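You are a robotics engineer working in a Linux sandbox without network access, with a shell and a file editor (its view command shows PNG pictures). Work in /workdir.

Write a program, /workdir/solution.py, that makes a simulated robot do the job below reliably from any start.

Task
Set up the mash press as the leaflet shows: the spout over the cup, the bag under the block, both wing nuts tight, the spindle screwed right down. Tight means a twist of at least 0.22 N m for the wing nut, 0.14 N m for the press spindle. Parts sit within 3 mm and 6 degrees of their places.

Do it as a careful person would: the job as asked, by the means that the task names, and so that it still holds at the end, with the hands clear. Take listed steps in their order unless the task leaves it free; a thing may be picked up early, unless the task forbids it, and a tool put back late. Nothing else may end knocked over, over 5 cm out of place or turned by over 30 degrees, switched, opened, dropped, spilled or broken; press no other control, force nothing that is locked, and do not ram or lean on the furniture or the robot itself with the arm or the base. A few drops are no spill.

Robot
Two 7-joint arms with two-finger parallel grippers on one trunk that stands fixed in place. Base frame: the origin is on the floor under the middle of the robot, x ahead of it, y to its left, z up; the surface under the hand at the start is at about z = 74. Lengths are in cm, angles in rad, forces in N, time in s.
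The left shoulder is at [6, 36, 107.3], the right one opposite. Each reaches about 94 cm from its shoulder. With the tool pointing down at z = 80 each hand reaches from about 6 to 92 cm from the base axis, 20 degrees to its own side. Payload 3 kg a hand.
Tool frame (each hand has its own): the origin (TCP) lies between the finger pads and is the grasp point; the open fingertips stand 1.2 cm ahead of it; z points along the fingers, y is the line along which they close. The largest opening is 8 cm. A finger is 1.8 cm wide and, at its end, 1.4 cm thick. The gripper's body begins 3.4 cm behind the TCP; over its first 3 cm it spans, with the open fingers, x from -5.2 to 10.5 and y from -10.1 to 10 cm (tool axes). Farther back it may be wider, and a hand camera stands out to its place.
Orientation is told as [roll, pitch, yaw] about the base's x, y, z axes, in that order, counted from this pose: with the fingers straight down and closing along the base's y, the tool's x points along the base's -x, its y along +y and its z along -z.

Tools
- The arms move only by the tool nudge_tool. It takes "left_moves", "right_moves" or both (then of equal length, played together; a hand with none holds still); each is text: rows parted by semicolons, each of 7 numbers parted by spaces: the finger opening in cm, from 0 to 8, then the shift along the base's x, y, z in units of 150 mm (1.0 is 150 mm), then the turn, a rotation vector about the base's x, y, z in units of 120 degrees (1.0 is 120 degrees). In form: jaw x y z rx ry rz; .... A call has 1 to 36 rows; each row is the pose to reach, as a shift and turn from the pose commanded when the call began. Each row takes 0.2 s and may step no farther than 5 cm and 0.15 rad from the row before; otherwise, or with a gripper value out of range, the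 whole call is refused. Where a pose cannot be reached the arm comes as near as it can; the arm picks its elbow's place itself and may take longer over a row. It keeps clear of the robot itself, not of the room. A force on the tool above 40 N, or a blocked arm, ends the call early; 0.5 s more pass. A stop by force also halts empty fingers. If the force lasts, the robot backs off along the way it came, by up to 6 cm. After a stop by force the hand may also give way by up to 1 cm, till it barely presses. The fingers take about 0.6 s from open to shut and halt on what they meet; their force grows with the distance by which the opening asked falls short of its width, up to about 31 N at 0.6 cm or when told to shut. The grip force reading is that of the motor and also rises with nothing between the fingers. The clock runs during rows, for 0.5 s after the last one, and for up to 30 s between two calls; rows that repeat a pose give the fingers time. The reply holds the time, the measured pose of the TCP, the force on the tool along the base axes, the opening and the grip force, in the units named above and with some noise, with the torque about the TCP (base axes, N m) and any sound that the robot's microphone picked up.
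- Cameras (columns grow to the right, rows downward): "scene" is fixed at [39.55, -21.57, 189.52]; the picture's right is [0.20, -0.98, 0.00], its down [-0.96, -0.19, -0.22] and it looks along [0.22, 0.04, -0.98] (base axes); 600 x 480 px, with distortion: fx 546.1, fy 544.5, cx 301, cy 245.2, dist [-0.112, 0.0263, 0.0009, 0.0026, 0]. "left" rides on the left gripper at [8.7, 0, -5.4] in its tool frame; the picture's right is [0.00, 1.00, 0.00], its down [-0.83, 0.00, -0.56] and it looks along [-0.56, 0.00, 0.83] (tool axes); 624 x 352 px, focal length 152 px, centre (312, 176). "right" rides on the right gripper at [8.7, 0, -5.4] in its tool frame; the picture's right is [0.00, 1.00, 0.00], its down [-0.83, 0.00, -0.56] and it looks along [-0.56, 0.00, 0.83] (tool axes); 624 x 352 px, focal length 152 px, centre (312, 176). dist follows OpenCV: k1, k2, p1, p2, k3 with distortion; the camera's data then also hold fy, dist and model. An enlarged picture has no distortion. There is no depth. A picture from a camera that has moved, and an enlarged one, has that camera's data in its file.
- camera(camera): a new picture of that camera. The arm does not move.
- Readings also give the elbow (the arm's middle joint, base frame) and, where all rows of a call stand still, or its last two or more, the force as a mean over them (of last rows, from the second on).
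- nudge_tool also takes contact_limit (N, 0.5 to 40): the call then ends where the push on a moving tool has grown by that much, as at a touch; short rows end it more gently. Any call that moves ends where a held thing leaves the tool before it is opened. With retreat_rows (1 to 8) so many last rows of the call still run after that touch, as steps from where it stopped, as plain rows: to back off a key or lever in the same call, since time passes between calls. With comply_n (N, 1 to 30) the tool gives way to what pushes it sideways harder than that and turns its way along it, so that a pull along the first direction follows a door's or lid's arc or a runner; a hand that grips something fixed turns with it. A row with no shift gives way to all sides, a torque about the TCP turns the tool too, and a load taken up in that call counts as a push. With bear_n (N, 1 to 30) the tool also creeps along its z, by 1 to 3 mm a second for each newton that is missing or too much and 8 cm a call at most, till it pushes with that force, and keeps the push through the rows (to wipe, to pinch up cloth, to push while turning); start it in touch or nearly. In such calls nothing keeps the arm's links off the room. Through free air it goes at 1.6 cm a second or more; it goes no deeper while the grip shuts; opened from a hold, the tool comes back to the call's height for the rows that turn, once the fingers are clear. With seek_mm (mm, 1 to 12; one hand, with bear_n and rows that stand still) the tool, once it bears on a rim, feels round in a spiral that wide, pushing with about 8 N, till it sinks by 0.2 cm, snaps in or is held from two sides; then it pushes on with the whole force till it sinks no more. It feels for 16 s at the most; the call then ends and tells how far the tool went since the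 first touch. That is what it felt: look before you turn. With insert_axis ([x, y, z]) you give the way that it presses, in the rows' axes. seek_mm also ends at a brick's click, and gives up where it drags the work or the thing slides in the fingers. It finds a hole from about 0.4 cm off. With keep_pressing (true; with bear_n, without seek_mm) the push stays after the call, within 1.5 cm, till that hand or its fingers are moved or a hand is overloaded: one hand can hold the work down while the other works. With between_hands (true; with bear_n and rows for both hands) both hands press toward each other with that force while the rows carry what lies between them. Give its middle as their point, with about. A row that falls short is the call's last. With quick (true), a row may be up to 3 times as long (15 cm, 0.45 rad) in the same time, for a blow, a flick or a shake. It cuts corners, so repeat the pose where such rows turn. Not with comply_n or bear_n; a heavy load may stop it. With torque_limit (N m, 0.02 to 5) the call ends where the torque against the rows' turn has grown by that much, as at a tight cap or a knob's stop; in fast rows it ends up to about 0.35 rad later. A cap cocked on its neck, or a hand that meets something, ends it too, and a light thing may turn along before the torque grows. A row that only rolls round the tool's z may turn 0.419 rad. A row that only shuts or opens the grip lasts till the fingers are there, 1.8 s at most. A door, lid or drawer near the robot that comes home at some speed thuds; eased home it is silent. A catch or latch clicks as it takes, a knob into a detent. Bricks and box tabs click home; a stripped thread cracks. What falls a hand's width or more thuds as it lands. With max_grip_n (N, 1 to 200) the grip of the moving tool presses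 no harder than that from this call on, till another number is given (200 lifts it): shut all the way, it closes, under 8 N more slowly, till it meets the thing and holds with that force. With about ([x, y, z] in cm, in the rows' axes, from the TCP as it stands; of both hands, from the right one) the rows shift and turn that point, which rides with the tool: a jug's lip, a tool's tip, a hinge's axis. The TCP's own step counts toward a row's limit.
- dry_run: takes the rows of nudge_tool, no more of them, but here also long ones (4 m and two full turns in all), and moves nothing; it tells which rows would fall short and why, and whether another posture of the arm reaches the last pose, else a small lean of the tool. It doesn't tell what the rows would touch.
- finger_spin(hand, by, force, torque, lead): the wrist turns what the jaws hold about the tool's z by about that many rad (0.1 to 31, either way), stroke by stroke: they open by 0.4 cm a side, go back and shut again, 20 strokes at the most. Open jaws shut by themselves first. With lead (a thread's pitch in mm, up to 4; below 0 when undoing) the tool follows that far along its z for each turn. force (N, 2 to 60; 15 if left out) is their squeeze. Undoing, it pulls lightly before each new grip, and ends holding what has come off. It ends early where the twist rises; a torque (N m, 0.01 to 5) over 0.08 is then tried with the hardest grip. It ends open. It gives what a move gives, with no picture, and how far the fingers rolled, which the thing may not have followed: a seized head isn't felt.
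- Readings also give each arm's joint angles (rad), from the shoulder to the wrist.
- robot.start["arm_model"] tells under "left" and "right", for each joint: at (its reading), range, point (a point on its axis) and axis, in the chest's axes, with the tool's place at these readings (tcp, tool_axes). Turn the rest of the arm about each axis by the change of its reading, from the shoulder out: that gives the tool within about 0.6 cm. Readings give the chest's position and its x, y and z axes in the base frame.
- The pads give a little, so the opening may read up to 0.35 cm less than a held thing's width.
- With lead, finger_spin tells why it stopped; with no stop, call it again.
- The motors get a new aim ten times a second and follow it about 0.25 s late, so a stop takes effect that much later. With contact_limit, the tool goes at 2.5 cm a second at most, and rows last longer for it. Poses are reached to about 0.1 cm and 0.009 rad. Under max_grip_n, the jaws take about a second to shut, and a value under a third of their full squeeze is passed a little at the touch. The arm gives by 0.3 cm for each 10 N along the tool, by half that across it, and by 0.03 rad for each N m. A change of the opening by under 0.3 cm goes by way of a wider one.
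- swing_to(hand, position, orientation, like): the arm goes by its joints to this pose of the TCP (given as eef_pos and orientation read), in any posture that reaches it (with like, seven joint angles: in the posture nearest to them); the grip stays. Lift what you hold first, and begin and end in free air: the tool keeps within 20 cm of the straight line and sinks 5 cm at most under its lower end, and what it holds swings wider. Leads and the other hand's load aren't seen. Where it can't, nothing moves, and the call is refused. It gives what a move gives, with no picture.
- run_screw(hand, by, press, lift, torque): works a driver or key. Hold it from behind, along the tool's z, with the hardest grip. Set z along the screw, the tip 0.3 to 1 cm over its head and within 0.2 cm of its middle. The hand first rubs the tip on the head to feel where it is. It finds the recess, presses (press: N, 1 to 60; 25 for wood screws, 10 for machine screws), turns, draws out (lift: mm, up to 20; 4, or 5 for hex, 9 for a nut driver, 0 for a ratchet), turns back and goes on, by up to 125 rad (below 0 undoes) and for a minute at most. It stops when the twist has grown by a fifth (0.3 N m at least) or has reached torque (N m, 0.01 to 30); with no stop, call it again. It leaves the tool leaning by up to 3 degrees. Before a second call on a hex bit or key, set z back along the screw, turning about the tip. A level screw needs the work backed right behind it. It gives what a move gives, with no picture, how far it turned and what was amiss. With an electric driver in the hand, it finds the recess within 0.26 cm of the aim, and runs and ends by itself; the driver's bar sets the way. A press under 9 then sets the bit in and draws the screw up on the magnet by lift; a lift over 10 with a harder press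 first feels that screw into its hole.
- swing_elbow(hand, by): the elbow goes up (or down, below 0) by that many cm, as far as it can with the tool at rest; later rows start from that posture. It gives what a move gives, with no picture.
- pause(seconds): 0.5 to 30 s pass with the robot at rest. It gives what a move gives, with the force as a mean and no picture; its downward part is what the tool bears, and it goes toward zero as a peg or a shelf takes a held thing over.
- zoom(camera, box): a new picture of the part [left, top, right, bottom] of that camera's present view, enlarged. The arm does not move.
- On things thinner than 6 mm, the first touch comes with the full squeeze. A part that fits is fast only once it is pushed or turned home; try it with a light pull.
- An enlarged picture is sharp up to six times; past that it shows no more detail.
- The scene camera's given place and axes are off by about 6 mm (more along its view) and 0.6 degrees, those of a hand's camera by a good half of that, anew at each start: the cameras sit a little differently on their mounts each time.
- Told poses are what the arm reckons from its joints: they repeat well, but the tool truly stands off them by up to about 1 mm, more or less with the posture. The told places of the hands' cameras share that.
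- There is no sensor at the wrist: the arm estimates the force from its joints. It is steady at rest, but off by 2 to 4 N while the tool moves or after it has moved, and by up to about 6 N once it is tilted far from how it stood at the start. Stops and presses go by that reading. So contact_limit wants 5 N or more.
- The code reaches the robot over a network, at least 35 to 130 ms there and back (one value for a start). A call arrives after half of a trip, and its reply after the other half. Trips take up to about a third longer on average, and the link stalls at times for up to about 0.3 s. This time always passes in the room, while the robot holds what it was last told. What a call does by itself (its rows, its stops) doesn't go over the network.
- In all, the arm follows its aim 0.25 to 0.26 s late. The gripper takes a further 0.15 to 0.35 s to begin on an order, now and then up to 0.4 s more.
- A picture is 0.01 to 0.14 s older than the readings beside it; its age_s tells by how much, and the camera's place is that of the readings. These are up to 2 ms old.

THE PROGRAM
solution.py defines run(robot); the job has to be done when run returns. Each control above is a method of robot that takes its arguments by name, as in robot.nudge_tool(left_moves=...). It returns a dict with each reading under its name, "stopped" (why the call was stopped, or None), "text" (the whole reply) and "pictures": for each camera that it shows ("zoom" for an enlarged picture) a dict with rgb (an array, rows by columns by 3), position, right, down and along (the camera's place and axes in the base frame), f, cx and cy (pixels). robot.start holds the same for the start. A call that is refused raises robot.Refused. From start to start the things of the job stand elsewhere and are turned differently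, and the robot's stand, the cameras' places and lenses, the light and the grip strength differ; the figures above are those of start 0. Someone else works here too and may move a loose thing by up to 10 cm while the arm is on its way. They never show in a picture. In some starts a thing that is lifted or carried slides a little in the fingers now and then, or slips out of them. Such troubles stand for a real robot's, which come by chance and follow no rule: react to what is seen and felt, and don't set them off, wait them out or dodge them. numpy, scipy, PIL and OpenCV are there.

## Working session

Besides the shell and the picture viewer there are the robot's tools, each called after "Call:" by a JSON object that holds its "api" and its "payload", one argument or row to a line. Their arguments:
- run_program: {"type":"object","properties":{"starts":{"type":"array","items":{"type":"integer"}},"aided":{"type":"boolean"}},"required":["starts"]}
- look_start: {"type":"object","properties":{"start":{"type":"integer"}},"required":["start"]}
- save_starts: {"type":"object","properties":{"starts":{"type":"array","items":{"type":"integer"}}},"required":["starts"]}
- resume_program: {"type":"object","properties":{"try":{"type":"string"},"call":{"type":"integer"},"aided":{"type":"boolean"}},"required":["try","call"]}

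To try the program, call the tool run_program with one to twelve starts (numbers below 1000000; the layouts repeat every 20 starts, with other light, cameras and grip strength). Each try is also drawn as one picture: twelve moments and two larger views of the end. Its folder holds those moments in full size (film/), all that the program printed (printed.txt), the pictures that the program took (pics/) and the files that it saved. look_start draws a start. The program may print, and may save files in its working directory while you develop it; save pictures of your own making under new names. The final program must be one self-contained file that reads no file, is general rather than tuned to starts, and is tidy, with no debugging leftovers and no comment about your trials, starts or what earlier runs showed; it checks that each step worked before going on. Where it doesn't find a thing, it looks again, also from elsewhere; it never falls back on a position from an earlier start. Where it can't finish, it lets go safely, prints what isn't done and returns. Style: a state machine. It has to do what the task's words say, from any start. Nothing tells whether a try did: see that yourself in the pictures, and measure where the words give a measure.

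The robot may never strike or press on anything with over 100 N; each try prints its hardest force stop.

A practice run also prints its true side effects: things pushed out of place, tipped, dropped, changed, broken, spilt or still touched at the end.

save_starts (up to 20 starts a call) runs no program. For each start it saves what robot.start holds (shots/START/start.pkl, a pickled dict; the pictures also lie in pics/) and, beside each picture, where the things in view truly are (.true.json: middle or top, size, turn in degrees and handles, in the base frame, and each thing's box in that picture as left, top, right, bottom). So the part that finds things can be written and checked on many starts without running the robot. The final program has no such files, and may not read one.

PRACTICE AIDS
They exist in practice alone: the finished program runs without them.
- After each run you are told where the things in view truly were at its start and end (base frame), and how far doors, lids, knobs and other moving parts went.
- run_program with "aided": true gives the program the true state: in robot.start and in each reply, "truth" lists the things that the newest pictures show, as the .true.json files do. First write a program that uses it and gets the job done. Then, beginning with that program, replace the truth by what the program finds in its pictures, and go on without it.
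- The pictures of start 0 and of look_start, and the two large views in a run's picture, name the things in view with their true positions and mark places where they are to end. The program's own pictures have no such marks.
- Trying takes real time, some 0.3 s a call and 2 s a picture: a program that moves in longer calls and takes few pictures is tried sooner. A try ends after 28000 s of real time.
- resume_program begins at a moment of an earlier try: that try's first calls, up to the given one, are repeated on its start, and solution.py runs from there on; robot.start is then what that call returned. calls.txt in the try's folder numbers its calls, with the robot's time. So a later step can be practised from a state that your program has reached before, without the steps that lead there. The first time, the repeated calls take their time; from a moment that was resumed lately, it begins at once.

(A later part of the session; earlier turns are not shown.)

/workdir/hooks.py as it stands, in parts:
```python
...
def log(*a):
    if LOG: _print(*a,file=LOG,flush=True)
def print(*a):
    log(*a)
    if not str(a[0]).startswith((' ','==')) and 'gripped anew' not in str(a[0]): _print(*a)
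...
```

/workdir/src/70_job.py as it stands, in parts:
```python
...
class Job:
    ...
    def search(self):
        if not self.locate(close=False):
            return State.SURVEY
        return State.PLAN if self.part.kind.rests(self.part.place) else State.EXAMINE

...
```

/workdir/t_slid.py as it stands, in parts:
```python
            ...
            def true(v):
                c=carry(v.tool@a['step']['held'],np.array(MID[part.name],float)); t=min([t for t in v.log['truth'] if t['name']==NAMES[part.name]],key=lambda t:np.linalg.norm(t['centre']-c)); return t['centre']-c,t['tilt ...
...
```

```bash
cd /workdir; rm -rf src_v6; cp -r src src_v6; cat src/10_geometry.py; sed -n 1,120p src/20_shapes.py; cat src/25_things.py; df -h . | tail -1
```

```text
# ------------------------------------------------------------------------------------ geometry

def pose(x=0.0, y=0.0, z=0.0, turn=(0.0, 0.0, 0.0)):
    """A pose from a place and a rotation vector."""
    matrix = np.eye(4)
    matrix[:3, :3] = cv2.Rodrigues(np.array(turn, float))[0]
    matrix[:3, 3] = x, y, z
    return matrix


def yawed(yaw, x=0.0, y=0.0, z=0.0):
    return pose(x, y, z, (0.0, 0.0, yaw))


def inverse(matrix):
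    return np.linalg.inv(matrix)


def carry(matrix, points):
    return np.asarray(points) @ matrix[:3, :3].T + matrix[:3, 3]


def carry_each(matrices, points):
    return points @ matrices[:, :3, :3].transpose(0, 2, 1) + matrices[:, None, :3, 3]


def turned_about(point, turn):
    return pose(*point, turn) @ pose(*-np.asarray(point))


def unit(vectors):
    return vectors / (np.linalg.norm(vectors, axis=-1, keepdims=True) + 1e-9)


def cross(a, b):
    return np.array([a[1] * b[2] - a[2] * b[1], a[2] * b[0] - a[0] * b[2], a[0] * b[1] - a[1] * b[0]])


def wrap(angle, period=2 * PI):
    return (angle + period / 2) % period - period / 2


def yaw_of(matrix):
    return np.arctan2(matrix[1, 0], matrix[0, 0])


def tilt_of(matrix):
    return np.arccos(np.clip(matrix[..., 2, 2], -1, 1))


FINGERS_DOWN = np.diag([-1.0, 1.0, -1.0, 1.0])


def stance_at(x, y, z, yaw=0.0, pitch=0.0):
    """A stance is a tool pose as (x, y, z, yaw, lean about x, lean about y).

    Its yaw is not wrapped, as the wrist is not. A pitch leans it about the line of closing.
    """
    return np.array([x, y, z, yaw, -pitch * np.sin(yaw), pitch * np.cos(yaw)])


def tool_pose(stance):
    return pose(*stance[:3], (*stance[4:], 0.0)) @ yawed(stance[3]) @ FINGERS_DOWN


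def stance_of(tool, near_yaw):
    """The stance of a tool pose, with the yaw that lies nearest to near_yaw."""
    turned = tool @ FINGERS_DOWN
    yaw = np.arctan2(turned[1, 0] - turned[0, 1], turned[0, 0] + turned[1, 1])
    lean = unit(np.array([-turned[1, 2], turned[0, 2]])) * tilt_of(turned)
    return np.array([*tool[:3, 3], near_yaw + wrap(yaw - near_yaw), *lean])


def lean_of(stance):
    return np.hypot(*stance[4:])


def between(stances, step, turn):
    """Stances along straight lines through the given ones, at most step and turn apart."""
    rows = []
    for start, goal in zip(stances, stances[1:]):
        change = goal - start
        count = max(np.linalg.norm(change[:3]) / step, (abs(change[3]) + lean_of(change)) / turn, 1)
        rows += [start + change * share for share in spaced(0, 1, 1 / count)[1:]]
    return rows


def shifted(stance, x=0.0, y=0.0, z=0.0, yaw=0.0):
    return stance + (x, y, z, yaw, 0.0, 0.0)


def spaced(low, high, step):
    return np.linspace(low, high, max(2, int(np.ceil(abs(high - low) / step - 1e-6)) + 1))


def centred(low, high, step):
    """Middles of equal pieces of a stretch, none longer than step."""
    ends = spaced(low, high, step)
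    return (ends[1:] + ends[:-1]) / 2


# -------------------------------------------------------------------------------------- shapes

SKIN = 0.004


class Prism:
    """A convex polygon, its corners counter-clockwise, drawn out along the z of its frame."""

    def __init__(self, corners, zs, colour=None, frame=np.eye(4)):
        corners = np.array(corners, float)
        middle = (corners.min(axis=0) + corners.max(axis=0)) / 2
        self.frame = frame @ pose(*middle, np.mean(zs))
        self.corners = corners - middle
        self.half = np.r_[self.corners.max(axis=0), np.ptp(zs) / 2]
        self.sides = np.roll(corners, -1, axis=0) - corners
        outward = unit(self.sides)[:, ::-1] * (1, -1)
        self.normals = np.vstack([np.c_[outward, np.zeros(len(corners))], UP, -UP])
        self.offsets = np.r_[(outward * self.corners).sum(axis=1), self.half[2], self.half[2]]
        self.colour = colour

    def distance(self, points):
        return (self.normals @ points.T - self.offsets[:, None]).max(axis=0)

    def blocks(self, starts, ways):
        """Which of the stretches from starts to starts + ways pass through it."""
        rates = self.normals @ ways.T + 1e-9
        shares = (self.offsets[:, None] - SKIN - self.normals @ starts.T) / rates
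        return (np.where(rates < 0, shares, 0).max(axis=0).clip(min=0)
                < np.where(rates > 0, shares, 1).min(axis=0).clip(max=1))

    def outline(self, eye, step):
        """Points on the edges, and the directions in which the edges run."""
        rise = 2 * self.half[2] * UP
        for corner, side in zip(self.corners, self.sides):
            low, side = np.r_[corner, -self.half[2]], np.r_[side, 0.0]
            for start, way in ((low, side), (low + rise, side), (low, rise)):
                shares = centred(0, 1, step / np.linalg.norm(way))
                yield start + shares[:, None] * way, np.tile(way, (len(shares), 1))

    def skin(self, step):
        xs, ys, zs = (centred(-half, half, step) for half in self.half)
        ends = np.array(list(product(xs, ys, (-self.half[2], self.half[2]))))
        yield ends[self.distance(ends) < SKIN]
        for corner, side in zip(self.corners, self.sides):
            shares = centred(0, 1, step / np.linalg.norm(side))
            yield np.array([[*(corner + share * side), z] for share, z in product(shares, zs)])


def box(xs, ys, zs, colour=None):
    (x0, x1), (y0, y1) = xs, ys
    return Prism([(x0, y0), (x1, y0), (x1, y1), (x0, y1)], zs, colour)


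class Tube:
    """A cylinder or cone along the z of its frame; hollow if it has a wall."""

    def __init__(self, radii, zs, colour=None, frame=np.eye(4), wall=None):
        self.frame = frame @ pose(z=np.mean(zs))
        self.radii = np.resize(radii, 2).astype(float)
        self.half = np.array([self.radii.max(), self.radii.max(), np.ptp(zs) / 2])
        self.slope = (self.radii[1] - self.radii[0]) / np.ptp(zs)
        self.colour, self.wall = colour, wall

    def radius(self, z):
        return np.interp(z, (-self.half[2], self.half[2]), self.radii)

    def distance(self, points):
        radial = np.hypot(points[:, 0], points[:, 1]) - self.radius(points[:, 2])
        if self.wall:
            radial = np.abs(radial + self.wall / 2) - self.wall / 2
        return np.maximum(radial, np.abs(points[:, 2]) - self.half[2])

    def passage(self, starts, ways, inset):
        """Where the stretches enter and leave the endless cone, taken thinner by inset."""
        radius = self.radii.mean() - inset + self.slope * starts[:, 2]
        growth = self.slope * ways[:, 2]
        a = np.maximum(ways[:, 0] ** 2 + ways[:, 1] ** 2 - growth ** 2, 1e-6)
        b = starts[:, 0] * ways[:, 0] + starts[:, 1] * ways[:, 1] - radius * growth
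        c = starts[:, 0] ** 2 + starts[:, 1] ** 2 - radius ** 2
        root = np.sqrt(np.maximum(b * b - a * c, 0))
        return (-b - root) / a, (-b + root) / a

    def blocks(self, starts, ways):
        rates = ways[:, 2] + 1e-9
        middle, spread = -starts[:, 2] / rates, (self.half[2] - SKIN) / np.abs(rates)
        enter, leave = self.passage(starts, ways, SKIN)
        first = np.maximum(middle - spread, enter).clip(min=0)
        last = np.minimum(middle + spread, leave).clip(max=1)
        if not self.wall:
            return first < last
        enter, leave = self.passage(starts, ways, self.wall - SKIN)
        return (first < last) & ((first < enter) | (last > leave))

    @staticmethod
    def circle(radius, z, step):
        angles = centred(0, 2 * PI, min(step / radius, 0.7))
        cos, sin = np.cos(angles), np.sin(angles)
        return np.c_[radius * cos, radius * sin, z + 0 * cos], np.c_[-sin, cos, 0 * cos]

    def outline(self, eye, step):
        low, high = -self.half[2], self.half[2]
        for z, inset in product((low, high), {0, self.wall or 0}):
            yield self.circle(self.radius(z) - inset, z, step)
        cosine = (self.radii.mean() + self.slope * eye[2]) / np.hypot(*eye[:2])
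        if abs(cosine) < 1:
            zs = centred(low, high, step)
            for angle in np.arctan2(eye[1], eye[0]) + np.arccos(cosine) * np.array([-1, 1]):
                out = np.array([np.cos(angle), np.sin(angle), 0.0])
                yield (self.radius(zs)[:, None] * out + zs[:, None] * UP,
                       np.tile(self.slope * out + UP, (len(zs), 1)))

    def skin(self, step):
        low, high = -self.half[2], self.half[2]
        for z, inset in product(centred(low, high, step), {0, self.wall or 0}):
            yield self.circle(self.radius(z) - inset, z, step)[0]
        for z in (low, high):
            for inset in centred(0, self.wall or self.radius(z), step):
                yield self.circle(self.radius(z) - inset, z, step)[0]


# -------------------------------------------------------------------------------------- things
# Each thing has its origin at the middle of its foot and stands as it does in the finished
# press, whose cup lies towards -x and whose posts stand along y.

BED = 4.5
SHOULDER = 16.0
STUD_TIP = 19.55
POST = 7.8
RING = -10.0

PRESS = [
    box((-6.4, 6.4), (-10.0, 10.0), (0.6, BED), "walnut"),
    box((-6.4, 6.4), (-12.1, 12.1), (0.0, 0.6), "walnut"),
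    box((-13.5, -6.4), (-3.9, 3.9), (0.0, 0.6), "walnut"),
    Tube(2.7, (0.6, 1.1), None, pose(RING), wall=0.45),
    *[Tube(0.35, (BED, 5.2), None, pose(x, y)) for x, y in product((-4.2, 4.2), repeat=2)],
    *[Tube(0.8, (BED, SHOULDER), None, pose(y=y)) for y in (-POST, POST)],
    *[Tube(0.4, (SHOULDER, STUD_TIP), None, pose(y=y)) for y in (-POST, POST)],
]
CUP = [Tube((2.1, 2.4), (0.0, 3.6), "blue", wall=0.2), Tube(2.0, (0.0, 0.25), "blue")]
PAN = [
    Tube(5.5, (0.0, 1.75), "white", wall=0.36),
    Tube(5.55, (1.75, 2.0), "navy", wall=0.46),
    Tube(5.2, (0.0, 0.3), "white"),
    Tube(2.89, (0.3, 1.0), "white"),
    Tube(0.55, (5.4, 8.9), "white", pose(z=0.83, turn=(0, -PI / 2, 0))),
]
BARREL = [Tube(3.5, (0.0, 6.5), "steel", wall=0.3)]
BAG = [Tube((2.35, 2.85), (0.0, 0.9), "cream"), Tube(2.85, (0.9, 3.9), "cream"),
       Tube((2.85, 2.55), (3.9, 5.1), "cream")]
BLOCK = [Tube(3.1, (0.0, 2.1), "pine"), Tube(1.4, (2.1, 3.5), "brass")]
BEAM = [
    box((-1.8, 1.8), (-9.8, 9.8), (0.0, 2.0), "pine"),
    Tube(1.5, (2.0, 2.8), "brass", wall=0.8),
    *[Tube(0.45, (2.0, 2.01), None, pose(y=y)) for y in (-POST, POST)],
]
WING = [(0.75, 0.2), (1.35, 0.45), (2.1, 1.7), (1.95, 2.35), (1.35, 2.35), (0.75, 1.2)]
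NUT = [
    Tube(0.95, (0.0, 1.2), "brass", wall=0.5),
    *[Prism(WING, (-0.18, 0.18), "brass", yawed(yaw) @ pose(turn=(PI / 2, 0, 0))) for yaw in (0, PI)],
]
SPINDLE = [Tube(0.5, (0.1, 3.2), "steel"), Tube(0.58, (3.2, 8.42), "steel"),
           Tube(2.37, (8.42, 9.98), "red")]

LEAFLET = [Prism([(0.0, 0.0), (15.2, 0.0), (15.2, 26.4)], (-21.0, 21.0), "paper",
                 pose(turn=(PI / 2, 0, 0)))]
HOLDER = [box((-3.5, 3.5), (-3.5, 3.5), (0.0, 3.6), "pine")]
STONES = [[Tube(5.2, (0.0, 2.6), colour, wall=2.2), Tube(1.1, (0.0, 5.0))]
          for colour in ("chalk", "clay")]


def gripper(opening):
    """The hand in its tool frame: two fingers of three pieces each, then its body and camera."""
    finger = (0.0, 1.4, (-0.5, 1.2)), (0.2, 2.1, (-1.6, -0.5)), (0.8, 2.6, (-3.4, -1.6))
    return [
        *[box((-0.9, 0.9), sorted(side * (opening / 2 + y) for y in (inner, outer)), zs)
          for side, (inner, outer, zs) in product((-1, 1), finger)],
        box((-2.2, 2.2), (-10.2, 10.2), (-6.0, -3.4)),
        box((-3.2, 3.2), (-10.2, 10.2), (-10.4, -6.0)),
        box((-5.2, -2.9), (-1.6, 1.6), (-8.2, -3.8)),
        box((3.2, 9.0), (-1.3, 1.3), (-10.4, -7.0)),
        box((7.0, 10.9), (-1.3, 1.3), (-8.1, -4.5)),
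    ]


@dataclass(eq=False)
class Hold:
    """A way to grip a thing: the pads close along the x of this frame, at its origin."""
    frame: np.ndarray
    width: float
    opening: float
    force: float = 200.0
    seats: bool = True          # whether the thing can go to its seat in this hold
    skews: tuple = (0.0,)       # turns of the fingers that the thing follows as they shut
    back: float = 0.0           # how far the pads stay short of the origin
    floor: float = 0.0          # the height above the table that the fingertips stay over
    by_tips: bool = False       # whether it lies so low that the pads' corners take it, closing level
    risk: float = 0.0

    def __post_init__(self):
        self.gripper = gripper(self.opening)


def all_round(height, *figures, **options):
    return [Hold(yawed(yaw, z=height), *figures, **options) for yaw in np.arange(12) * PI / 12]


def end_to_end(height, length, y=0.0, **options):
    """A hold that closes along the thing's z, for when it lies on its side."""
    return Hold(pose(y=y, z=height, turn=(0, PI / 2, 0)), length, min(length + 2.2, 8.0),
                seats=False, risk=0.4, **options)


# How far a thing may shift along and turn about x, y and z while its outline is fitted.
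FIXED = (0.0, 0.0, 0.0, 0.0, 0.0, 0.0)
SLIDING = (3.0, 3.0, 0.0, 0.0, 0.0, 0.0)
ON_TABLE = (3.0, 3.0, 0.0, 0.0, 0.0, 1.0)
IN_FINGERS = (0.3, 0.1, 0.3, 0.05, 0.15, 0.05)
IN_SEAT = (0.5, 0.5, 0.5, 0.05, 0.05, 0.3)
LOOSE = (1.0, 1.0, 1.0, 0.3, 0.3, 0.3)


@dataclass
class Accent:
    """A thin line on a thing that tells apart poses in which its body looks much the same."""
    points: np.ndarray
    tone: int                   # the one in which it exceeds what is beside it
    width: float
    alike: np.ndarray


SPOUT = Accent(np.outer(spaced(6.0, 8.6, 0.2), (-1, 0, 0)) + 0.9 * UP, 2, 0.3,
               np.array([yawed(yaw) for yaw in centred(-PI, PI, 0.015)]))
STRING = Accent(Tube.circle(2.85, 3.9, 0.5)[0], 0, 0.15, np.array([
    turned_about(2.55 * UP, tilt * np.array([np.cos(way), np.sin(way), 0.0]))
    for tilt in centred(0, PI, 0.07) for way in centred(0, 2 * PI, 0.07 / np.sin(tilt))]))


@dataclass
class Kind:
    """A kind of thing: its shape, what it is found by and how it is held."""
    pieces: list
    mark: object                # a piece whose colour stands out
    period: float = 0.0         # the turn about its z within which it is looked for; 0 if round
    holds: list = ()
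    tints: tuple = ()           # all the colours by which it differs from the table
    accent: Accent = None
    rest: np.ndarray = field(default_factory=pose)      # how it lies on the table
    fallen: list = ()           # further ways to lie, where its silhouettes hardly tell them apart

    def __post_init__(self):
        self.size = max(2 * piece.half.max() for piece in self.pieces)
        self.skin, self.colours = skin(self.pieces, min(self.size / 9, 1.2))
        self.cloud = np.concatenate([skin(self.pieces, 0.6)[0],
                                     outline(placed(self.pieces), np.full(3, 99.0), 0.4)[0]])
        self.marked = [self.mark, *(piece for piece in self.pieces if piece.colour == self.mark.colour)]
        step = max(self.size / 14, 0.25)
        runs = map(spaced, self.skin.min(axis=0) - 1, self.skin.max(axis=0) + 1, [step] * 3)
        around = np.array(list(product(*runs)))
        gaps = distance(placed(self.marked), around)
        self.halo = around[(gaps > 0.35) & (gaps < 0.35 + step)]
        self.halo_and_skin = np.vstack([self.halo, self.skin])

    def period_at(self, place):
        return self.period if abs(place[2, 2]) > 0.995 else 2 * PI

    def yaws(self, place):
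        """The turns about the vertical to try for a thing that is tilted like this place."""
        period = self.period_at(place)
        return centred(-period / 2, period / 2, min(0.2, 1.2 / self.size)) if period else [0.0]

    def tipped(self, place):
        """By how much it is tilted from the way in which it rests."""
        return tilt_of(place) - tilt_of(self.rest)

    def rests(self, place):
        return abs(self.tipped(place)) < 0.13 and abs(place[2, 3] - TABLE - self.rest[2, 3]) < 0.45

    def settled(self, place):
        """A measured pose with a round thing's x made level, and made to rest if it all but does."""
        if not self.period:
            place = place @ yawed(np.arctan2(-place[2, 0], place[2, 1]))
        return yawed(yaw_of(place), *place[:2, 3], TABLE) @ self.rest if self.rests(place) else place


KINDS = {
    "press": Kind(PRESS, box((-6.4, 6.4), (-10.0, 10.0), (BED - 0.6, BED), "walnut"), 2 * PI),
    "leaflet": Kind(LEAFLET, box((0.0, 0.9), (-21.0, 21.0), (0.0, 0.6), "paper"), 0.4),
    "new stone": Kind(STONES[0], STONES[0][0]),
    "old stone": Kind(STONES[1], STONES[1][0]),
    "holder": Kind(HOLDER, HOLDER[0], PI / 2),
    "cup": Kind(CUP, Tube(2.2, (2.0, 3.6), "blue"), 0, [
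        *all_round(2.7, 4.64, 6.4, 12),
        *all_round(1.5, 4.45, 6.4, 12, seats=False, risk=0.1),
        end_to_end(1.8, 3.6, force=12, back=1.8)], ("blue",)),
    "pan": Kind(PAN, PAN[1], 2 * PI, [
        Hold(yawed(yaw) @ pose(-5.32, z=1.8), 0.38, 1.3, risk=0.15 * abs(yaw))
        for yaw in spaced(-PI, PI, PI / 9)[1:] if abs(yaw) > 0.1], ("bright", "cream", "navy"), SPOUT),
    "barrel": Kind(BARREL, Tube(3.0, (6.0, 6.5), "dark"), 0, [
        *all_round(5.6, 7.0, 8.0),
        *all_round(3.8, 7.0, 8.0, seats=False, back=0.6, risk=0.1),
        end_to_end(3.25, 6.5, back=3.0)], ("pierced",),
        fallen=[yawed(yaw) @ pose(0, 3.25, 3.5, (PI / 2, 0, 0)) for yaw in centred(0, PI, 0.35)]),
    "bag": Kind(BAG, Tube(2.7, (4.0, 5.2), "cream"), 0, [
        *all_round(4.4, 5.6, 7.6, 6),
        *all_round(3.0, 5.6, 7.6, 6, seats=False, back=0.3, risk=0.1),
        end_to_end(2.55, 5.1, force=6, back=1.0)], ("cream",), STRING),
    "block": Kind(BLOCK, Tube(3.1, (1.6, 2.1), "pine"), 0, [
        *all_round(3.55, 2.73, 4.5, floor=2.1),
        *all_round(1.4, 6.15, 7.6, seats=False, back=0.4),
        end_to_end(1.75, 3.5, back=0.8)], ("pine", "brass"), fallen=[pose(z=3.5, turn=(PI, 0, 0))]),
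    "beam": Kind(BEAM, BEAM[0], PI, [
        Hold(pose(z=1.6), 3.57, 5.4),
        *[Hold(pose(y=y, z=1.6), 3.57, 5.4, seats=False, risk=0.1 * abs(y) - 0.3)
          for y in (-8.8, -6.0, -3.5, 3.5, 6.0, 8.8)],
        *[end_to_end(1.0, 2.0, y, back=0.6) for y in (-6.0, -3.0, 3.0, 6.0)]], ("pine", "brass")),
    "nut": Kind(NUT, Tube(0.95, (0.6, 1.4), "brass"), PI, [
        Hold(yawed(PI / 2, z=1.5), 1.8, 3.8),
        *[Hold(yawed(PI / 2 + yaw, z=1.5), 1.8, 4.4, seats=False) for yaw in (-0.4, 0.4)],
        Hold(pose(z=1.8), 4.1, 5.8, seats=False, skews=(0.0, -0.15, 0.15), floor=-0.2, by_tips=True),
        end_to_end(0.8, 1.5)], ("brass",)),
    "spindle": Kind(SPINDLE, SPINDLE[2], 0, [
        Hold(pose(z=9.2), 4.55, 6.8),
        *[Hold(yawed(spin, z=9.2), 4.55, 6.4, seats=False, skews=(0.0, -0.2, 0.2), risk=0.3)
          for spin in np.arange(1, 10) * PI / 10],
        *[Hold(yawed(spin, z=z), 1.25, 3.2, seats=False, skews=(0.0, -0.3, 0.3, -0.55, 0.55))
          for z, spin in product((2.2, 4.2, 6.2), (0.0, -0.3, 0.3))],
        *[end_to_end(9.2, 1.56, skews=(0.0, -0.3, 0.3), back=back) for back in (2.0, 2.4)]],
        ("red",), rest=pose(z=0.63, turn=(np.radians(80), 0, 0))),
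}


/dev/vda        252G  9.0G   73G  11% /
```

View /workdir/runs/060_start88/film.png

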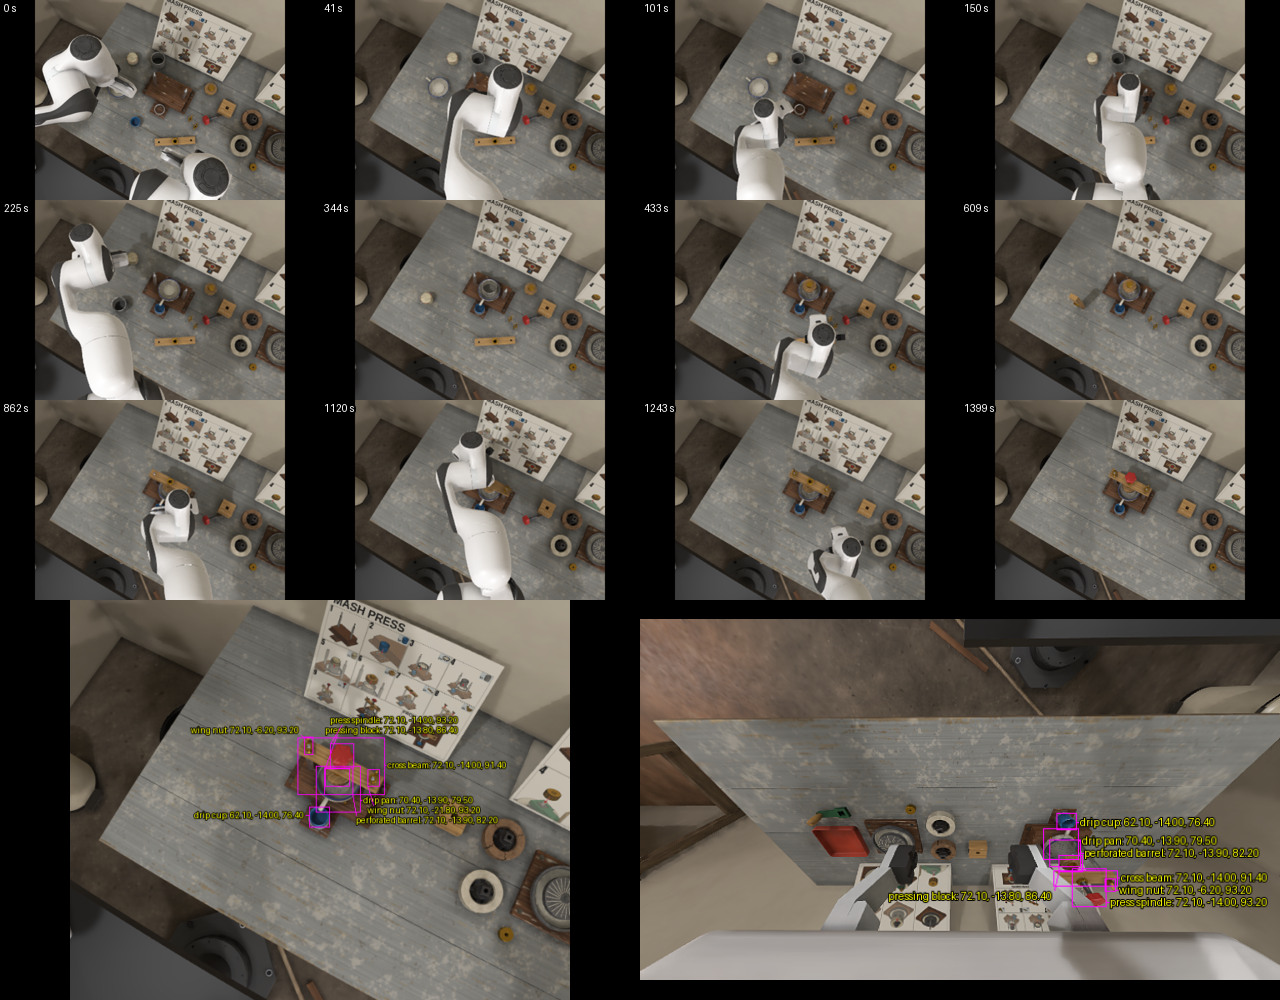

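```bash
cd /workdir; grep -n -B12 -A3 "could not grip it" runs/060_start89/log.txt | cut -c1-230; echo; grep -n -B9 -A4 "no room for" runs/060_start86/log.txt | cut -c1-230; echo; grep -n "beam" -A0 runs/060_start88/log.txt | cut -c1-100 | head -50; grep -n "plan \|left the tool\|search " runs/060_start88/log.txt | sed -n 9,30p | cut -c1-220
```

```text
79-   plan right hold 9 cost 0.4 grasp [ 78.28 -10.65  79.6    0.79  -0.     0.  ] release [ 67.05 -18.94  84.55   0.92  -0.     0.  ] seats True tipped 0.00>0.00 cpu 0.9
80-== APPROACH barrel @72 t=163
81-   #73 t=167 r n10 p=[78.3, -10.68, 96.03] o=[0.002, 0.0, 0.792] F=[-0.1, -2.5, -1.2] Tz=-0.21 w=8.02 el=122 q1=0.3 q5=-0.1 
82-   #74 t=168 r n4 p=[78.24, -10.59, 85.55] o=[-0.003, -0.002, 0.791] F=[-0.9, -2.2, -1.0] Tz=0.09 w=8.02 el=119 q1=0.3 q5=-0.1 
83-   belief 0.72 edge 0.80 colour 0.94 spill 0.16 views [75]
84-   place [ 78.33 -10.64  77.25] tilt 0.0 | true [78.3, -10.7, 77.3] yaw 39.0 tilt 0 err [ 0.03  0.06 -0.05] cpu 0.3
85-== GRIP barrel @75 t=168
86-   #76 t=171 r n3 p=[78.35, -10.63, 82.09] o=[-0.002, -0.002, 0.791] F=[-1.8, -0.7, -0.4] Tz=0.06 w=8.02 el=117 q1=0.3 q5=-0.1 
87-   #77 t=173 r n10 p=[78.36, -10.64, 79.6] o=[-0.002, -0.002, 0.791] F=[-0.9, -2.7, 0.0] Tz=0.16 w=8.02 el=115 q1=0.3 q5=-0.1 
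88-   #78 t=175 r n1 p=[78.36, -10.65, 79.61] o=[-0.002, -0.002, 0.791] F=[-1.0, -2.4, -0.2] Tz=0.09 w=0.0 el=115 q1=0.3 q5=-0.1 
89-   #79 t=176 r n1 p=[78.35, -10.65, 79.61] o=[-0.002, -0.002, 0.791] F=[-1.2, -2.6, -0.2] Tz=0.12 w=8.02 el=115 q1=0.3 q5=-0.1 
90-   #80 t=178 r n3 p=[78.4, -10.66, 85.6] o=[-0.003, -0.002, 0.791] F=[-1.1, -2.1, -0.6] Tz=-0.09 w=8.02 el=119 q1=0.3 q5=-0.1 
91:barrel: could not grip it
92-== SEARCH barrel @80 t=178
93-   #81 t=182 r n19 p=[72.02, -2.67, 100.98] o=[0.001, 0.004, -1.234] F=[-0.1, -2.9, 0.4] Tz=-0.03 w=8.02 el=127 q1=0.6 q5=0.1 
94-   #83 t=186 r n15 p=[68.92, -13.97, 101.05] o=[0.0, 0.004, 0.34] F=[-0.1, -1.0, -1.1] Tz=-0.04 w=8.02 el=133 q1=0.3 q5=-0.0 

219-   #182 t=398 r n11 p=[63.48, -15.59, 97.5] o=[0.0, 0.003, -2.967] F=[-1.3, 1.1, -0.1] Tz=-0.27 w=7.6 el=135 q1=0.0 q5=-0.1 
220-== CHOOSE bag @183 t=398
221-== PLAN block @183 t=398
222-   plan right hold 11 cost 5.0 grasp [ 84.18 -24.19  77.82   1.32   0.44  -0.11] release [ 72.1  -14.02  88.47   1.9    0.43   0.15] seats True tipped 0.00>0.00 cpu 3.9
223-== APPROACH block @183 t=398
224-   #184 elbow swing_elbow [22.71, -32.8, 135.21] q5=-0.1 None
225-   #185 t=408 r n21 p=[84.18, -24.23, 99.97] o=[0.002, -0.45, 1.318] F=[-0.8, 1.6, -0.3] Tz=-0.06 w=4.48 el=123 q1=0.0 q5=0.4 
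226-   #186 t=410 r n6 p=[84.2, -24.23, 83.85] o=[0.0, -0.45, 1.32] F=[-0.8, 0.7, -0.4] Tz=0.1 w=4.48 el=117 q1=-0.0 q5=0.4 
227-   belief 0.75 edge 0.73 colour 0.80 spill 0.02 views [187]
228:block: no room for the fingers
229-   place [ 84.24 -24.13  75.75] tilt 0.0 | true [84.2, -24.2, 75.8] yaw 72.0 tilt 0 err [ 0.04  0.07 -0.05] cpu 0.3
230-== PLAN block @187 t=410
231-   plan right hold 10 cost 4.9 grasp [ 84.24 -24.13  77.85  -2.09   0.52  -0.3 ] release [54.    4.   77.85  1.05 -0.52  0.3 ] seats False tipped 0.00>0.00 cpu 3.7
232-== APPROACH block @187 t=410

20:   found [('press', [72.1, -14.0, 0.0]), ('leaflet', [90.7, -15.1, 0.8]), ('leaflet', [90.3, -76.
--
239:== PLAN beam @190 t=427
--
241:== APPROACH beam @190 t=427
--
247:== GRIP beam @194 t=434
--
252:== CARRY beam @198 t=440
--
256:beam: it slipped from the fingers
257:== SEARCH beam @202 t=448
--
264:== PLAN beam @210 t=463
--
266:== APPROACH beam @210 t=463
--
271:== GRIP beam @213 t=472
--
276:== CARRY beam @217 t=478
--
278:== SEAT beam @218 t=482
--
285:== INSPECT beam @225 t=492
--
291:beam: it is not in its seat
292:== SEARCH beam @230 t=498
--
299:== EXAMINE beam @238 t=512
--
307:== PLAN beam @248 t=550
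--
309:== APPROACH beam @248 t=550
--
316:== GRIP beam @253 t=584
--
321:== CARRY beam @257 t=591
--
324:== SET_DOWN beam @259 t=600
--
328:beam: set down to be gripped anew
329:== SEARCH beam @262 t=604
--
339:== EXAMINE beam @274 t=628
--
347:== PLAN beam @284 t=664
--
349:== APPROACH beam @284 t=664
--
353:== GRIP beam @286 t=690
174:   plan right hold 10 cost 0.5 grasp [54.08 12.   78.4   1.05 -0.    0.  ] release [ 72.07 -13.97  87.2    1.05  -0.     0.  ] seats True tipped 0.00>0.00 cpu 6.2
211:   plan right hold 11 cost 0.8 grasp [ 83.88 -32.07  77.67   1.31   0.14  -0.04] release [ 72.1  -13.94  88.32   0.92   0.12  -0.09] seats True tipped 0.00>0.00 cpu 1.6
240:   plan right hold 0 cost 0.0 grasp [ 51.59 -28.11  75.6    2.12  -0.     0.  ] release [ 72.07 -13.97  91.6    1.57  -0.     0.  ] seats True tipped 0.00>0.00 cpu 0.1
253:   #199 t=444 r n20 p=[60.7, -13.98, 86.8] o=[0.003, 0.005, 1.571] F=[-0.2, -1.3, -0.8] Tz=-0.27 w=0.0 el=133 q1=0.6 q5=0.1 stopped in row 14 (right hand): the held thing left the tool; the commanded pose is now the 
262:   search 0.82 [ 52.41 -15.96  75.4 ] tilt 0.0 | true [52.4, -16.0, 75.4] yaw 97.0 tilt 0 err [0.01 0.04 0.  ]
265:   plan right hold 0 cost 0.6 grasp [ 52.41 -15.96  75.6    1.69  -0.     0.  ] release [ 72.07 -13.97  91.6    1.57  -0.     0.  ] seats True tipped 0.00>0.00 cpu 0.2
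297:   search 0.55 [81.14 -3.32 75.4 ] tilt 0.0 | true [80.8, -3.4, 75.4] yaw 109.0 tilt 180 err [0.34 0.08 0.  ]
308:   plan left hold 2 cost 8.2 grasp [78.83  2.25 75.75 -1.23 -0.42 -0.16] release [53.95  4.   89.81 -0.    0.    1.1 ] seats False tipped 3.13>1.59 cpu 0.8
348:   plan right hold 1 cost 3.8 grasp [53.77  4.   92.66  0.   -0.   -0.45] release [49.65 11.53 77.85  2.09 -0.87 -0.5 ] seats False tipped 1.57>0.12 cpu 4.2
359:   #291 t=703 r n25 p=[49.63, 11.5, 81.52] o=[-0.005, 0.997, 2.089] F=[0.6, -1.8, 0.6] Tz=-0.09 w=0.0 el=118 q1=1.1 q5=-0.7 stopped in row 25 (right hand): the held thing left the tool; the commanded pose is now the 
369:   search 0.84 [54.28  5.08 75.4 ] tilt 0.0 | true [54.2, 5.1, 75.4] yaw 103.0 tilt 0 err [ 0.08 -0.02  0.  ]
372:   plan right hold 0 cost 0.0 grasp [54.28  5.08 75.6   1.81 -0.    0.  ] release [ 72.07 -13.97  91.6    1.57  -0.     0.  ] seats True tipped 0.00>0.00 cpu 0.1
387:   #314 t=745 r n22 p=[54.08, -11.44, 78.67] o=[-0.003, -0.005, 1.6] F=[0.7, -2.2, 0.7] Tz=-0.17 w=0.0 el=131 q1=0.3 q5=-0.2 stopped in row 11 (right hand): the held thing left the tool; the commanded pose is now the
398:   search 0.79 [53.91 -3.12 75.4 ] tilt 0.0 | true [53.9, -3.1, 75.4] yaw 96.0 tilt 0 err [ 0.01 -0.02  0.  ]
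401:   plan right hold 0 cost 0.0 grasp [53.91 -3.12 75.6   1.68 -0.    0.  ] release [ 72.07 -13.97  91.6    1.57  -0.     0.  ] seats True tipped 0.00>0.00 cpu 0.1
429:   plan right hold 3 cost 0.9 grasp [ 62.91 -33.71  75.8    1.58  -0.     0.  ] release [ 52.   -38.    75.8    1.58  -0.     0.  ] seats False tipped 0.00>0.00 cpu 3.7
454:   search 0.69 [ 52.05 -37.94  75.2 ] tilt 0.0 | true [52.0, -38.0, 75.2] yaw 172.0 tilt 0 err [0.05 0.06 0.  ]
457:   plan right hold 0 cost 0.2 grasp [ 52.05 -37.94  75.5   -0.14  -0.     0.  ] release [ 72.08 -21.77  94.2    0.59  -0.     0.  ] seats True tipped 0.00>0.00 cpu 0.4
472:   #378 t=862 r n24 p=[61.55, -21.7, 85.41] o=[0.002, -0.003, 0.595] F=[0.4, -1.3, -0.1] Tz=-0.19 w=0.0 el=132 q1=-0.3 q5=-0.4 stopped in row 18 (right hand): the held thing left the tool; the commanded pose is now t
482:   search 0.68 [ 55.88 -21.65  75.2 ] tilt 0.0 | true [55.8, -21.6, 75.2] yaw -149.0 tilt 0 err [ 0.08 -0.05  0.  ]
485:   plan right hold 0 cost 0.2 grasp [ 55.88 -21.65  75.5    0.54  -0.     0.  ] release [ 72.08 -21.77  94.2    0.59  -0.     0.  ] seats True tipped 0.00>0.00 cpu 0.3
580:   plan right hold 0 cost 1.4 grasp [ 65.09 -29.79  75.57  -0.01  -0.    -0.15] release [72.07 -6.17 94.27  1.38  0.15 -0.03] seats True tipped 0.00>0.00 cpu 1.6
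```

```bash
cd /workdir; sed -n 271,300p runs/060_start88/log.txt | cut -c1-330; grep -n "^ *22[0-9]\|^ *21[89]" runs/060_start88/calls.txt | cut -c1-200
```

```text
== GRIP beam @213 t=472
   #214 t=474 r n3 p=[51.9, -16.27, 78.07] o=[-0.002, -0.002, 1.69] F=[1.4, -1.4, 2.3] Tz=-0.15 w=5.38 el=132 q1=0.3 q5=-0.2 
   #215 t=477 r n10 p=[51.92, -16.29, 75.64] o=[-0.002, -0.002, 1.69] F=[0.0, -1.3, 2.5] Tz=-0.11 w=5.38 el=131 q1=0.3 q5=-0.1 
   #216 t=478 r n1 p=[51.93, -16.27, 75.64] o=[0.005, 0.0, 1.688] F=[-0.7, -1.8, 2.5] Tz=0.02 w=3.59 el=131 q1=0.3 q5=-0.1 
   held [ 51.93 -16.27  75.44] tilt 0.3 | true [50.7, -6.7, 75.4] yaw 98.0 tilt 0 err [ 1.23 -9.57  0.04] bias 0.23 change [ 0.01  0.09  0.17 -0.17 -0.44  0.13]
== CARRY beam @217 t=478
   #218 t=482 r n14 p=[72.09, -13.95, 97.67] o=[0.002, 0.003, 1.573] F=[0.4, -0.9, -0.7] Tz=-0.17 w=3.59 el=130 q1=0.2 q5=-0.1 
== SEAT beam @218 t=482
   held [ 72.09 -13.95  97.47] tilt 0.2 | true [72.0, -4.3, 97.0] yaw 91.0 tilt 3 err [ 0.09 -9.65  0.47] slid 0.32 change [-0.06 -0.21 -0.21 -0.15  0.05 -0.18]
   #220 t=483 r n2 p=[72.13, -13.84, 97.02] o=[0.002, 0.003, 1.573] F=[-0.7, 0.0, -0.4] Tz=0.06 w=3.59 el=130 q1=0.2 q5=-0.1 
   #221 t=485 r n5 p=[72.13, -13.84, 96.13] o=[0.002, 0.003, 1.573] F=[1.3, -1.5, -0.4] Tz=-0.09 w=3.59 el=130 q1=0.2 q5=-0.1 
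   #222 t=488 r n20 p=[72.1, -13.86, 93.92] o=[-0.002, -0.009, 1.573] F=[0.6, 0.5, -1.0] Tz=-0.05 w=3.59 el=129 q1=0.2 q5=-0.1 stopped in row 12 (right hand): the force on the tool changed by as much as was asked; the commanded pose now 
   #224 t=490 r n1 p=[72.12, -13.86, 93.9] o=[-0.002, -0.006, 1.573] F=[1.1, -0.3, 1.7] Tz=-0.16 w=5.38 el=129 q1=0.2 q5=-0.1 
   #225 t=492 r n3 p=[72.12, -13.85, 95.41] o=[-0.002, -0.006, 1.573] F=[-1.0, -0.8, -0.7] Tz=-0.05 w=5.38 el=130 q1=0.2 q5=-0.1  heard: thud
== INSPECT beam @225 t=492
   #226 t=493 r n5 p=[72.1, -13.99, 99.99] o=[0.0, 0.007, 1.421] F=[-0.5, 0.2, 0.3] Tz=-0.11 w=5.38 el=131 q1=0.2 q5=-0.1 
   #227 t=494 r n2 p=[72.1, -13.97, 99.34] o=[0.0, 0.007, 1.423] F=[0.9, -0.7, 1.3] Tz=-0.06 w=5.38 el=130 q1=0.2 q5=-0.1 
   #229 t=498 r n15 p=[72.08, -13.96, 99.38] o=[0.005, 0.002, -0.181] F=[0.4, -1.6, 0.5] Tz=-0.11 w=5.38 el=131 q1=0.4 q5=0.1 
   belief 0.20 edge 0.42 colour 0.14 spill 0.18 views [228, 230]
   seen [ 72.35 -14.12  92.35] tilt 2.2 | true [80.8, -3.4, 75.4] yaw 109.0 tilt 180 err [ -8.45 -10.72  16.95] off seat [ 0.28 -0.2   0.95 -2.15  0.13 -1.31]
beam: it is not in its seat
== SEARCH beam @230 t=498
   #231 t=501 r n11 p=[70.49, -9.09, 105.03] o=[0.003, 0.002, -1.248] F=[0.2, -1.4, 0.2] Tz=-0.13 w=5.38 el=131 q1=0.6 q5=0.1 
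   #233 t=505 r n15 p=[67.37, -15.47, 105.04] o=[-0.002, -0.005, 0.319] F=[1.0, 0.3, 0.1] Tz=0.0 w=5.38 el=135 q1=0.4 q5=0.0 
   #235 t=508 r n15 p=[73.72, -18.62, 104.94] o=[0.0, 0.002, 1.899] F=[0.5, -0.2, 0.3] Tz=-0.06 w=5.38 el=131 q1=0.2 q5=-0.0 
   #237 t=512 r n15 p=[76.15, -12.53, 104.97] o=[0.0, 0.0, -2.822] F=[1.8, -1.8, 0.3] Tz=-0.01 w=5.38 el=127 q1=0.1 q5=-0.2 
   search 0.55 [81.14 -3.32 75.4 ] tilt 0.0 | true [80.8, -3.4, 75.4] yaw 109.0 tilt 180 err [0.34 0.08 0.  ]
   place [80.81 -3.47 75.67] tilt 179.8 | true [80.8, -3.4, 75.4] yaw 109.0 tilt 180 err [ 0.01 -0.07  0.27] cpu 23.5
== EXAMINE beam @238 t=512
   #239 elbow swing_elbow [31.61, -30.41, 126.8] q5=-0.2 None
218:218 482.1 s nudge_tool
219:219 482.2 s zoom
220:220 483.3 s nudge_tool
221:221 484.9 s nudge_tool
222:222 487.8 s nudge_tool
223:223 489.3 s pause
224:224 490.5 s nudge_tool
225:225 491.6 s nudge_tool
226:226 493.2 s nudge_tool
227:227 494.2 s nudge_tool
228:228 494.2 s zoom
229:229 497.9 s nudge_tool
```

```bash
cd /workdir; sed -n 264,270p runs/060_start88/log.txt | cut -c1-230; cat > tmp/appr.py <<'EOF'
import glob,re,collections,numpy as np
good=collections.defaultdict(list); bad=[]
for f in sorted(glob.glob('runs/04[5-9]*/log.txt')+glob.glob('runs/0[56]*/log.txt')):
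    t=open(f).read()
    for blk in t.split('== ')[1:]:
        if not blk.startswith('APPROACH'): continue
        name=blk.split()[1]; b=re.search(r'belief ([\d.]+) edge ([\d.]+) colour ([\d.]+) spill ([\d.]+)',blk); e=re.search(r'tilt ([\d.]+) \| true.*err \[(.*?)\]',blk)
        if not b or not e: continue
        err=np.linalg.norm([float(x) for x in e.group(2).split()][:2]); v=[float(x) for x in b.groups()]
        moved='not where it was' in blk
        if err<0.5: good[name,float(e.group(1))>5 and name!='spindle'].append(v)
        else: bad.append((name,v,round(err,1),moved,f.split('/')[1],blk.split()[2]))
for k,v in sorted(good.items()):
    v=np.array(v); print(k,len(v),'belief',np.percentile(v[:,0],[0,2,10,50]).round(2),'edge',np.percentile(v[:,1],[0,2,10,50]).round(2),'colour',np.percentile(v[:,2],[0,2,10,50]).round(2))
for b in sorted(bad,key=lambda b:-b[1][0])[:24]: print(b)
print(len(bad))
EOF
python3 tmp/appr.py
```

```text
== PLAN beam @210 t=463
   plan right hold 0 cost 0.6 grasp [ 52.41 -15.96  75.6    1.69  -0.     0.  ] release [ 72.07 -13.97  91.6    1.57  -0.     0.  ] seats True tipped 0.00>0.00 cpu 0.2
== APPROACH beam @210 t=463
   #211 t=471 r n25 p=[52.44, -15.95, 83.98] o=[-0.002, -0.001, 1.691] F=[-0.1, -0.4, -0.8] Tz=-0.17 w=5.38 el=135 q1=0.2 q5=-0.1 
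   #212 t=472 r n2 p=[52.35, -15.98, 81.59] o=[-0.002, -0.002, 1.69] F=[-0.3, -1.2, 1.7] Tz=-0.1 w=5.38 el=134 q1=0.2 q5=-0.1 
   belief 0.40 edge 0.36 colour 0.50 spill 0.06 views [213]
   place [ 51.93 -16.27  75.4 ] tilt 0.0 | true [51.1, -9.5, 75.4] yaw 97.0 tilt 0 err [ 0.83 -6.77  0.  ] cpu 0.4
('bag', False) 113 belief [0.54 0.54 0.57 0.66] edge [0.52 0.55 0.61 0.65] colour [0.53 0.59 0.65 0.78]
('bag', True) 7 belief [0.45 0.46 0.48 0.53] edge [0.38 0.39 0.43 0.5 ] colour [0.55 0.55 0.57 0.72]
('barrel', False) 83 belief [0.55 0.6  0.62 0.69] edge [0.51 0.55 0.66 0.76] colour [0.71 0.79 0.83 0.89]
('barrel', True) 1 belief [0.58 0.58 0.58 0.58] edge [0.59 0.59 0.59 0.59] colour [0.88 0.88 0.88 0.88]
('beam', False) 43 belief [0.78 0.79 0.81 0.84] edge [0.85 0.87 0.88 0.91] colour [0.7  0.7  0.74 0.79]
('beam', True) 3 belief [0.79 0.79 0.8  0.82] edge [0.75 0.75 0.76 0.8 ] colour [0.86 0.86 0.86 0.86]
('block', False) 46 belief [0.7  0.74 0.75 0.8 ] edge [0.65 0.69 0.75 0.82] colour [0.62 0.69 0.76 0.8 ]
('block', True) 3 belief [0.38 0.39 0.43 0.65] edge [0.33 0.34 0.4  0.66] colour [0.64 0.65 0.67 0.8 ]
('cup', False) 67 belief [0.7  0.7  0.73 0.76] edge [0.79 0.8  0.81 0.83] colour [0.57 0.62 0.66 0.72]
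('cup', True) 3 belief [0.84 0.84 0.85 0.87] edge [0.89 0.89 0.89 0.9 ] colour [0.83 0.83 0.84 0.87]
('nut', False) 114 belief [0.62 0.64 0.69 0.75] edge [0.73 0.73 0.77 0.8 ] colour [0.47 0.5  0.58 0.71]
('nut', True) 24 belief [0.65 0.67 0.7  0.74] edge [0.68 0.7  0.73 0.78] colour [0.58 0.58 0.66 0.72]
('pan', False) 74 belief [0.46 0.48 0.52 0.56] edge [0.75 0.76 0.77 0.79] colour [0.27 0.35 0.38 0.46]
('spindle', False) 70 belief [0.45 0.48 0.53 0.63] edge [0.38 0.39 0.45 0.52] colour [0.59 0.63 0.74 0.84]
('pan', [0.58, 0.73, 0.48, 0.03], np.float64(2.8), False, '046_start54', '@110')
('spindle', [0.58, 0.39, 0.87, 0.01], np.float64(0.5), False, '047_start28', '@453')
('pan', [0.57, 0.74, 0.47, 0.03], np.float64(3.2), False, '046_start54', '@92')
('pan', [0.57, 0.73, 0.48, 0.03], np.float64(2.8), False, '046_start54', '@101')
('pan', [0.57, 0.72, 0.48, 0.03], np.float64(2.8), False, '046_start54', '@140')
('pan', [0.56, 0.72, 0.46, 0.03], np.float64(2.8), False, '046_start54', '@84')
('pan', [0.56, 0.72, 0.46, 0.02], np.float64(2.8), False, '046_start54', '@120')
('pan', [0.55, 0.72, 0.44, 0.03], np.float64(2.8), False, '046_start54', '@130')
('barrel', [0.5, 0.43, 0.59, 0.01], np.float64(26.6), False, '046_start53', '@219')
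('block', [0.49, 0.38, 0.77, 0.1], np.float64(0.5), False, '046_start46', '@283')
('barrel', [0.47, 0.49, 0.49, 0.03], np.float64(27.2), False, '046_start53', '@267')
('barrel', [0.47, 0.42, 0.53, 0.01], np.float64(26.0), False, '046_start53', '@317')
('barrel', [0.46, 0.62, 0.35, 0.01], np.float64(28.2), False, '046_start53', '@271')
('barrel', [0.45, 0.49, 0.43, 0.01], np.float64(27.8), False, '046_start53', '@269')
('barrel', [0.43, 0.39, 0.48, 0.0], np.float64(26.0), False, '046_start53', '@264')
('block', [0.42, 0.3, 0.6, 0.01], np.float64(1.2), False, '046_start46', '@253')
('beam', [0.4, 0.36, 0.5, 0.06], np.float64(6.8), False, '060_start88', '@210')
('barrel', [0.39, 0.21, 0.84, 0.08], np.float64(2.5), False, '046_start41', '@133')
('barrel', [0.37, 0.21, 0.71, 0.03], np.float64(7.4), False, '046_start41', '@110')
('barrel', [0.31, 0.17, 0.9, 0.2], np.float64(5.8), True, '046_start49', '@79')
('barrel', [0.29, 0.21, 0.41, 0.02], np.float64(28.2), True, '046_start53', '@273')
('barrel', [0.28, 0.11, 0.92, 0.12], np.float64(8.4), True, '058_start72', '@79')
('barrel', [0.27, 0.1, 0.92, 0.12], np.float64(7.9), True, '047_start34', '@132')
('barrel', [0.22, 0.13, 0.94, 0.36], np.float64(5.5), True, '047_start33', '@106')
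36
```

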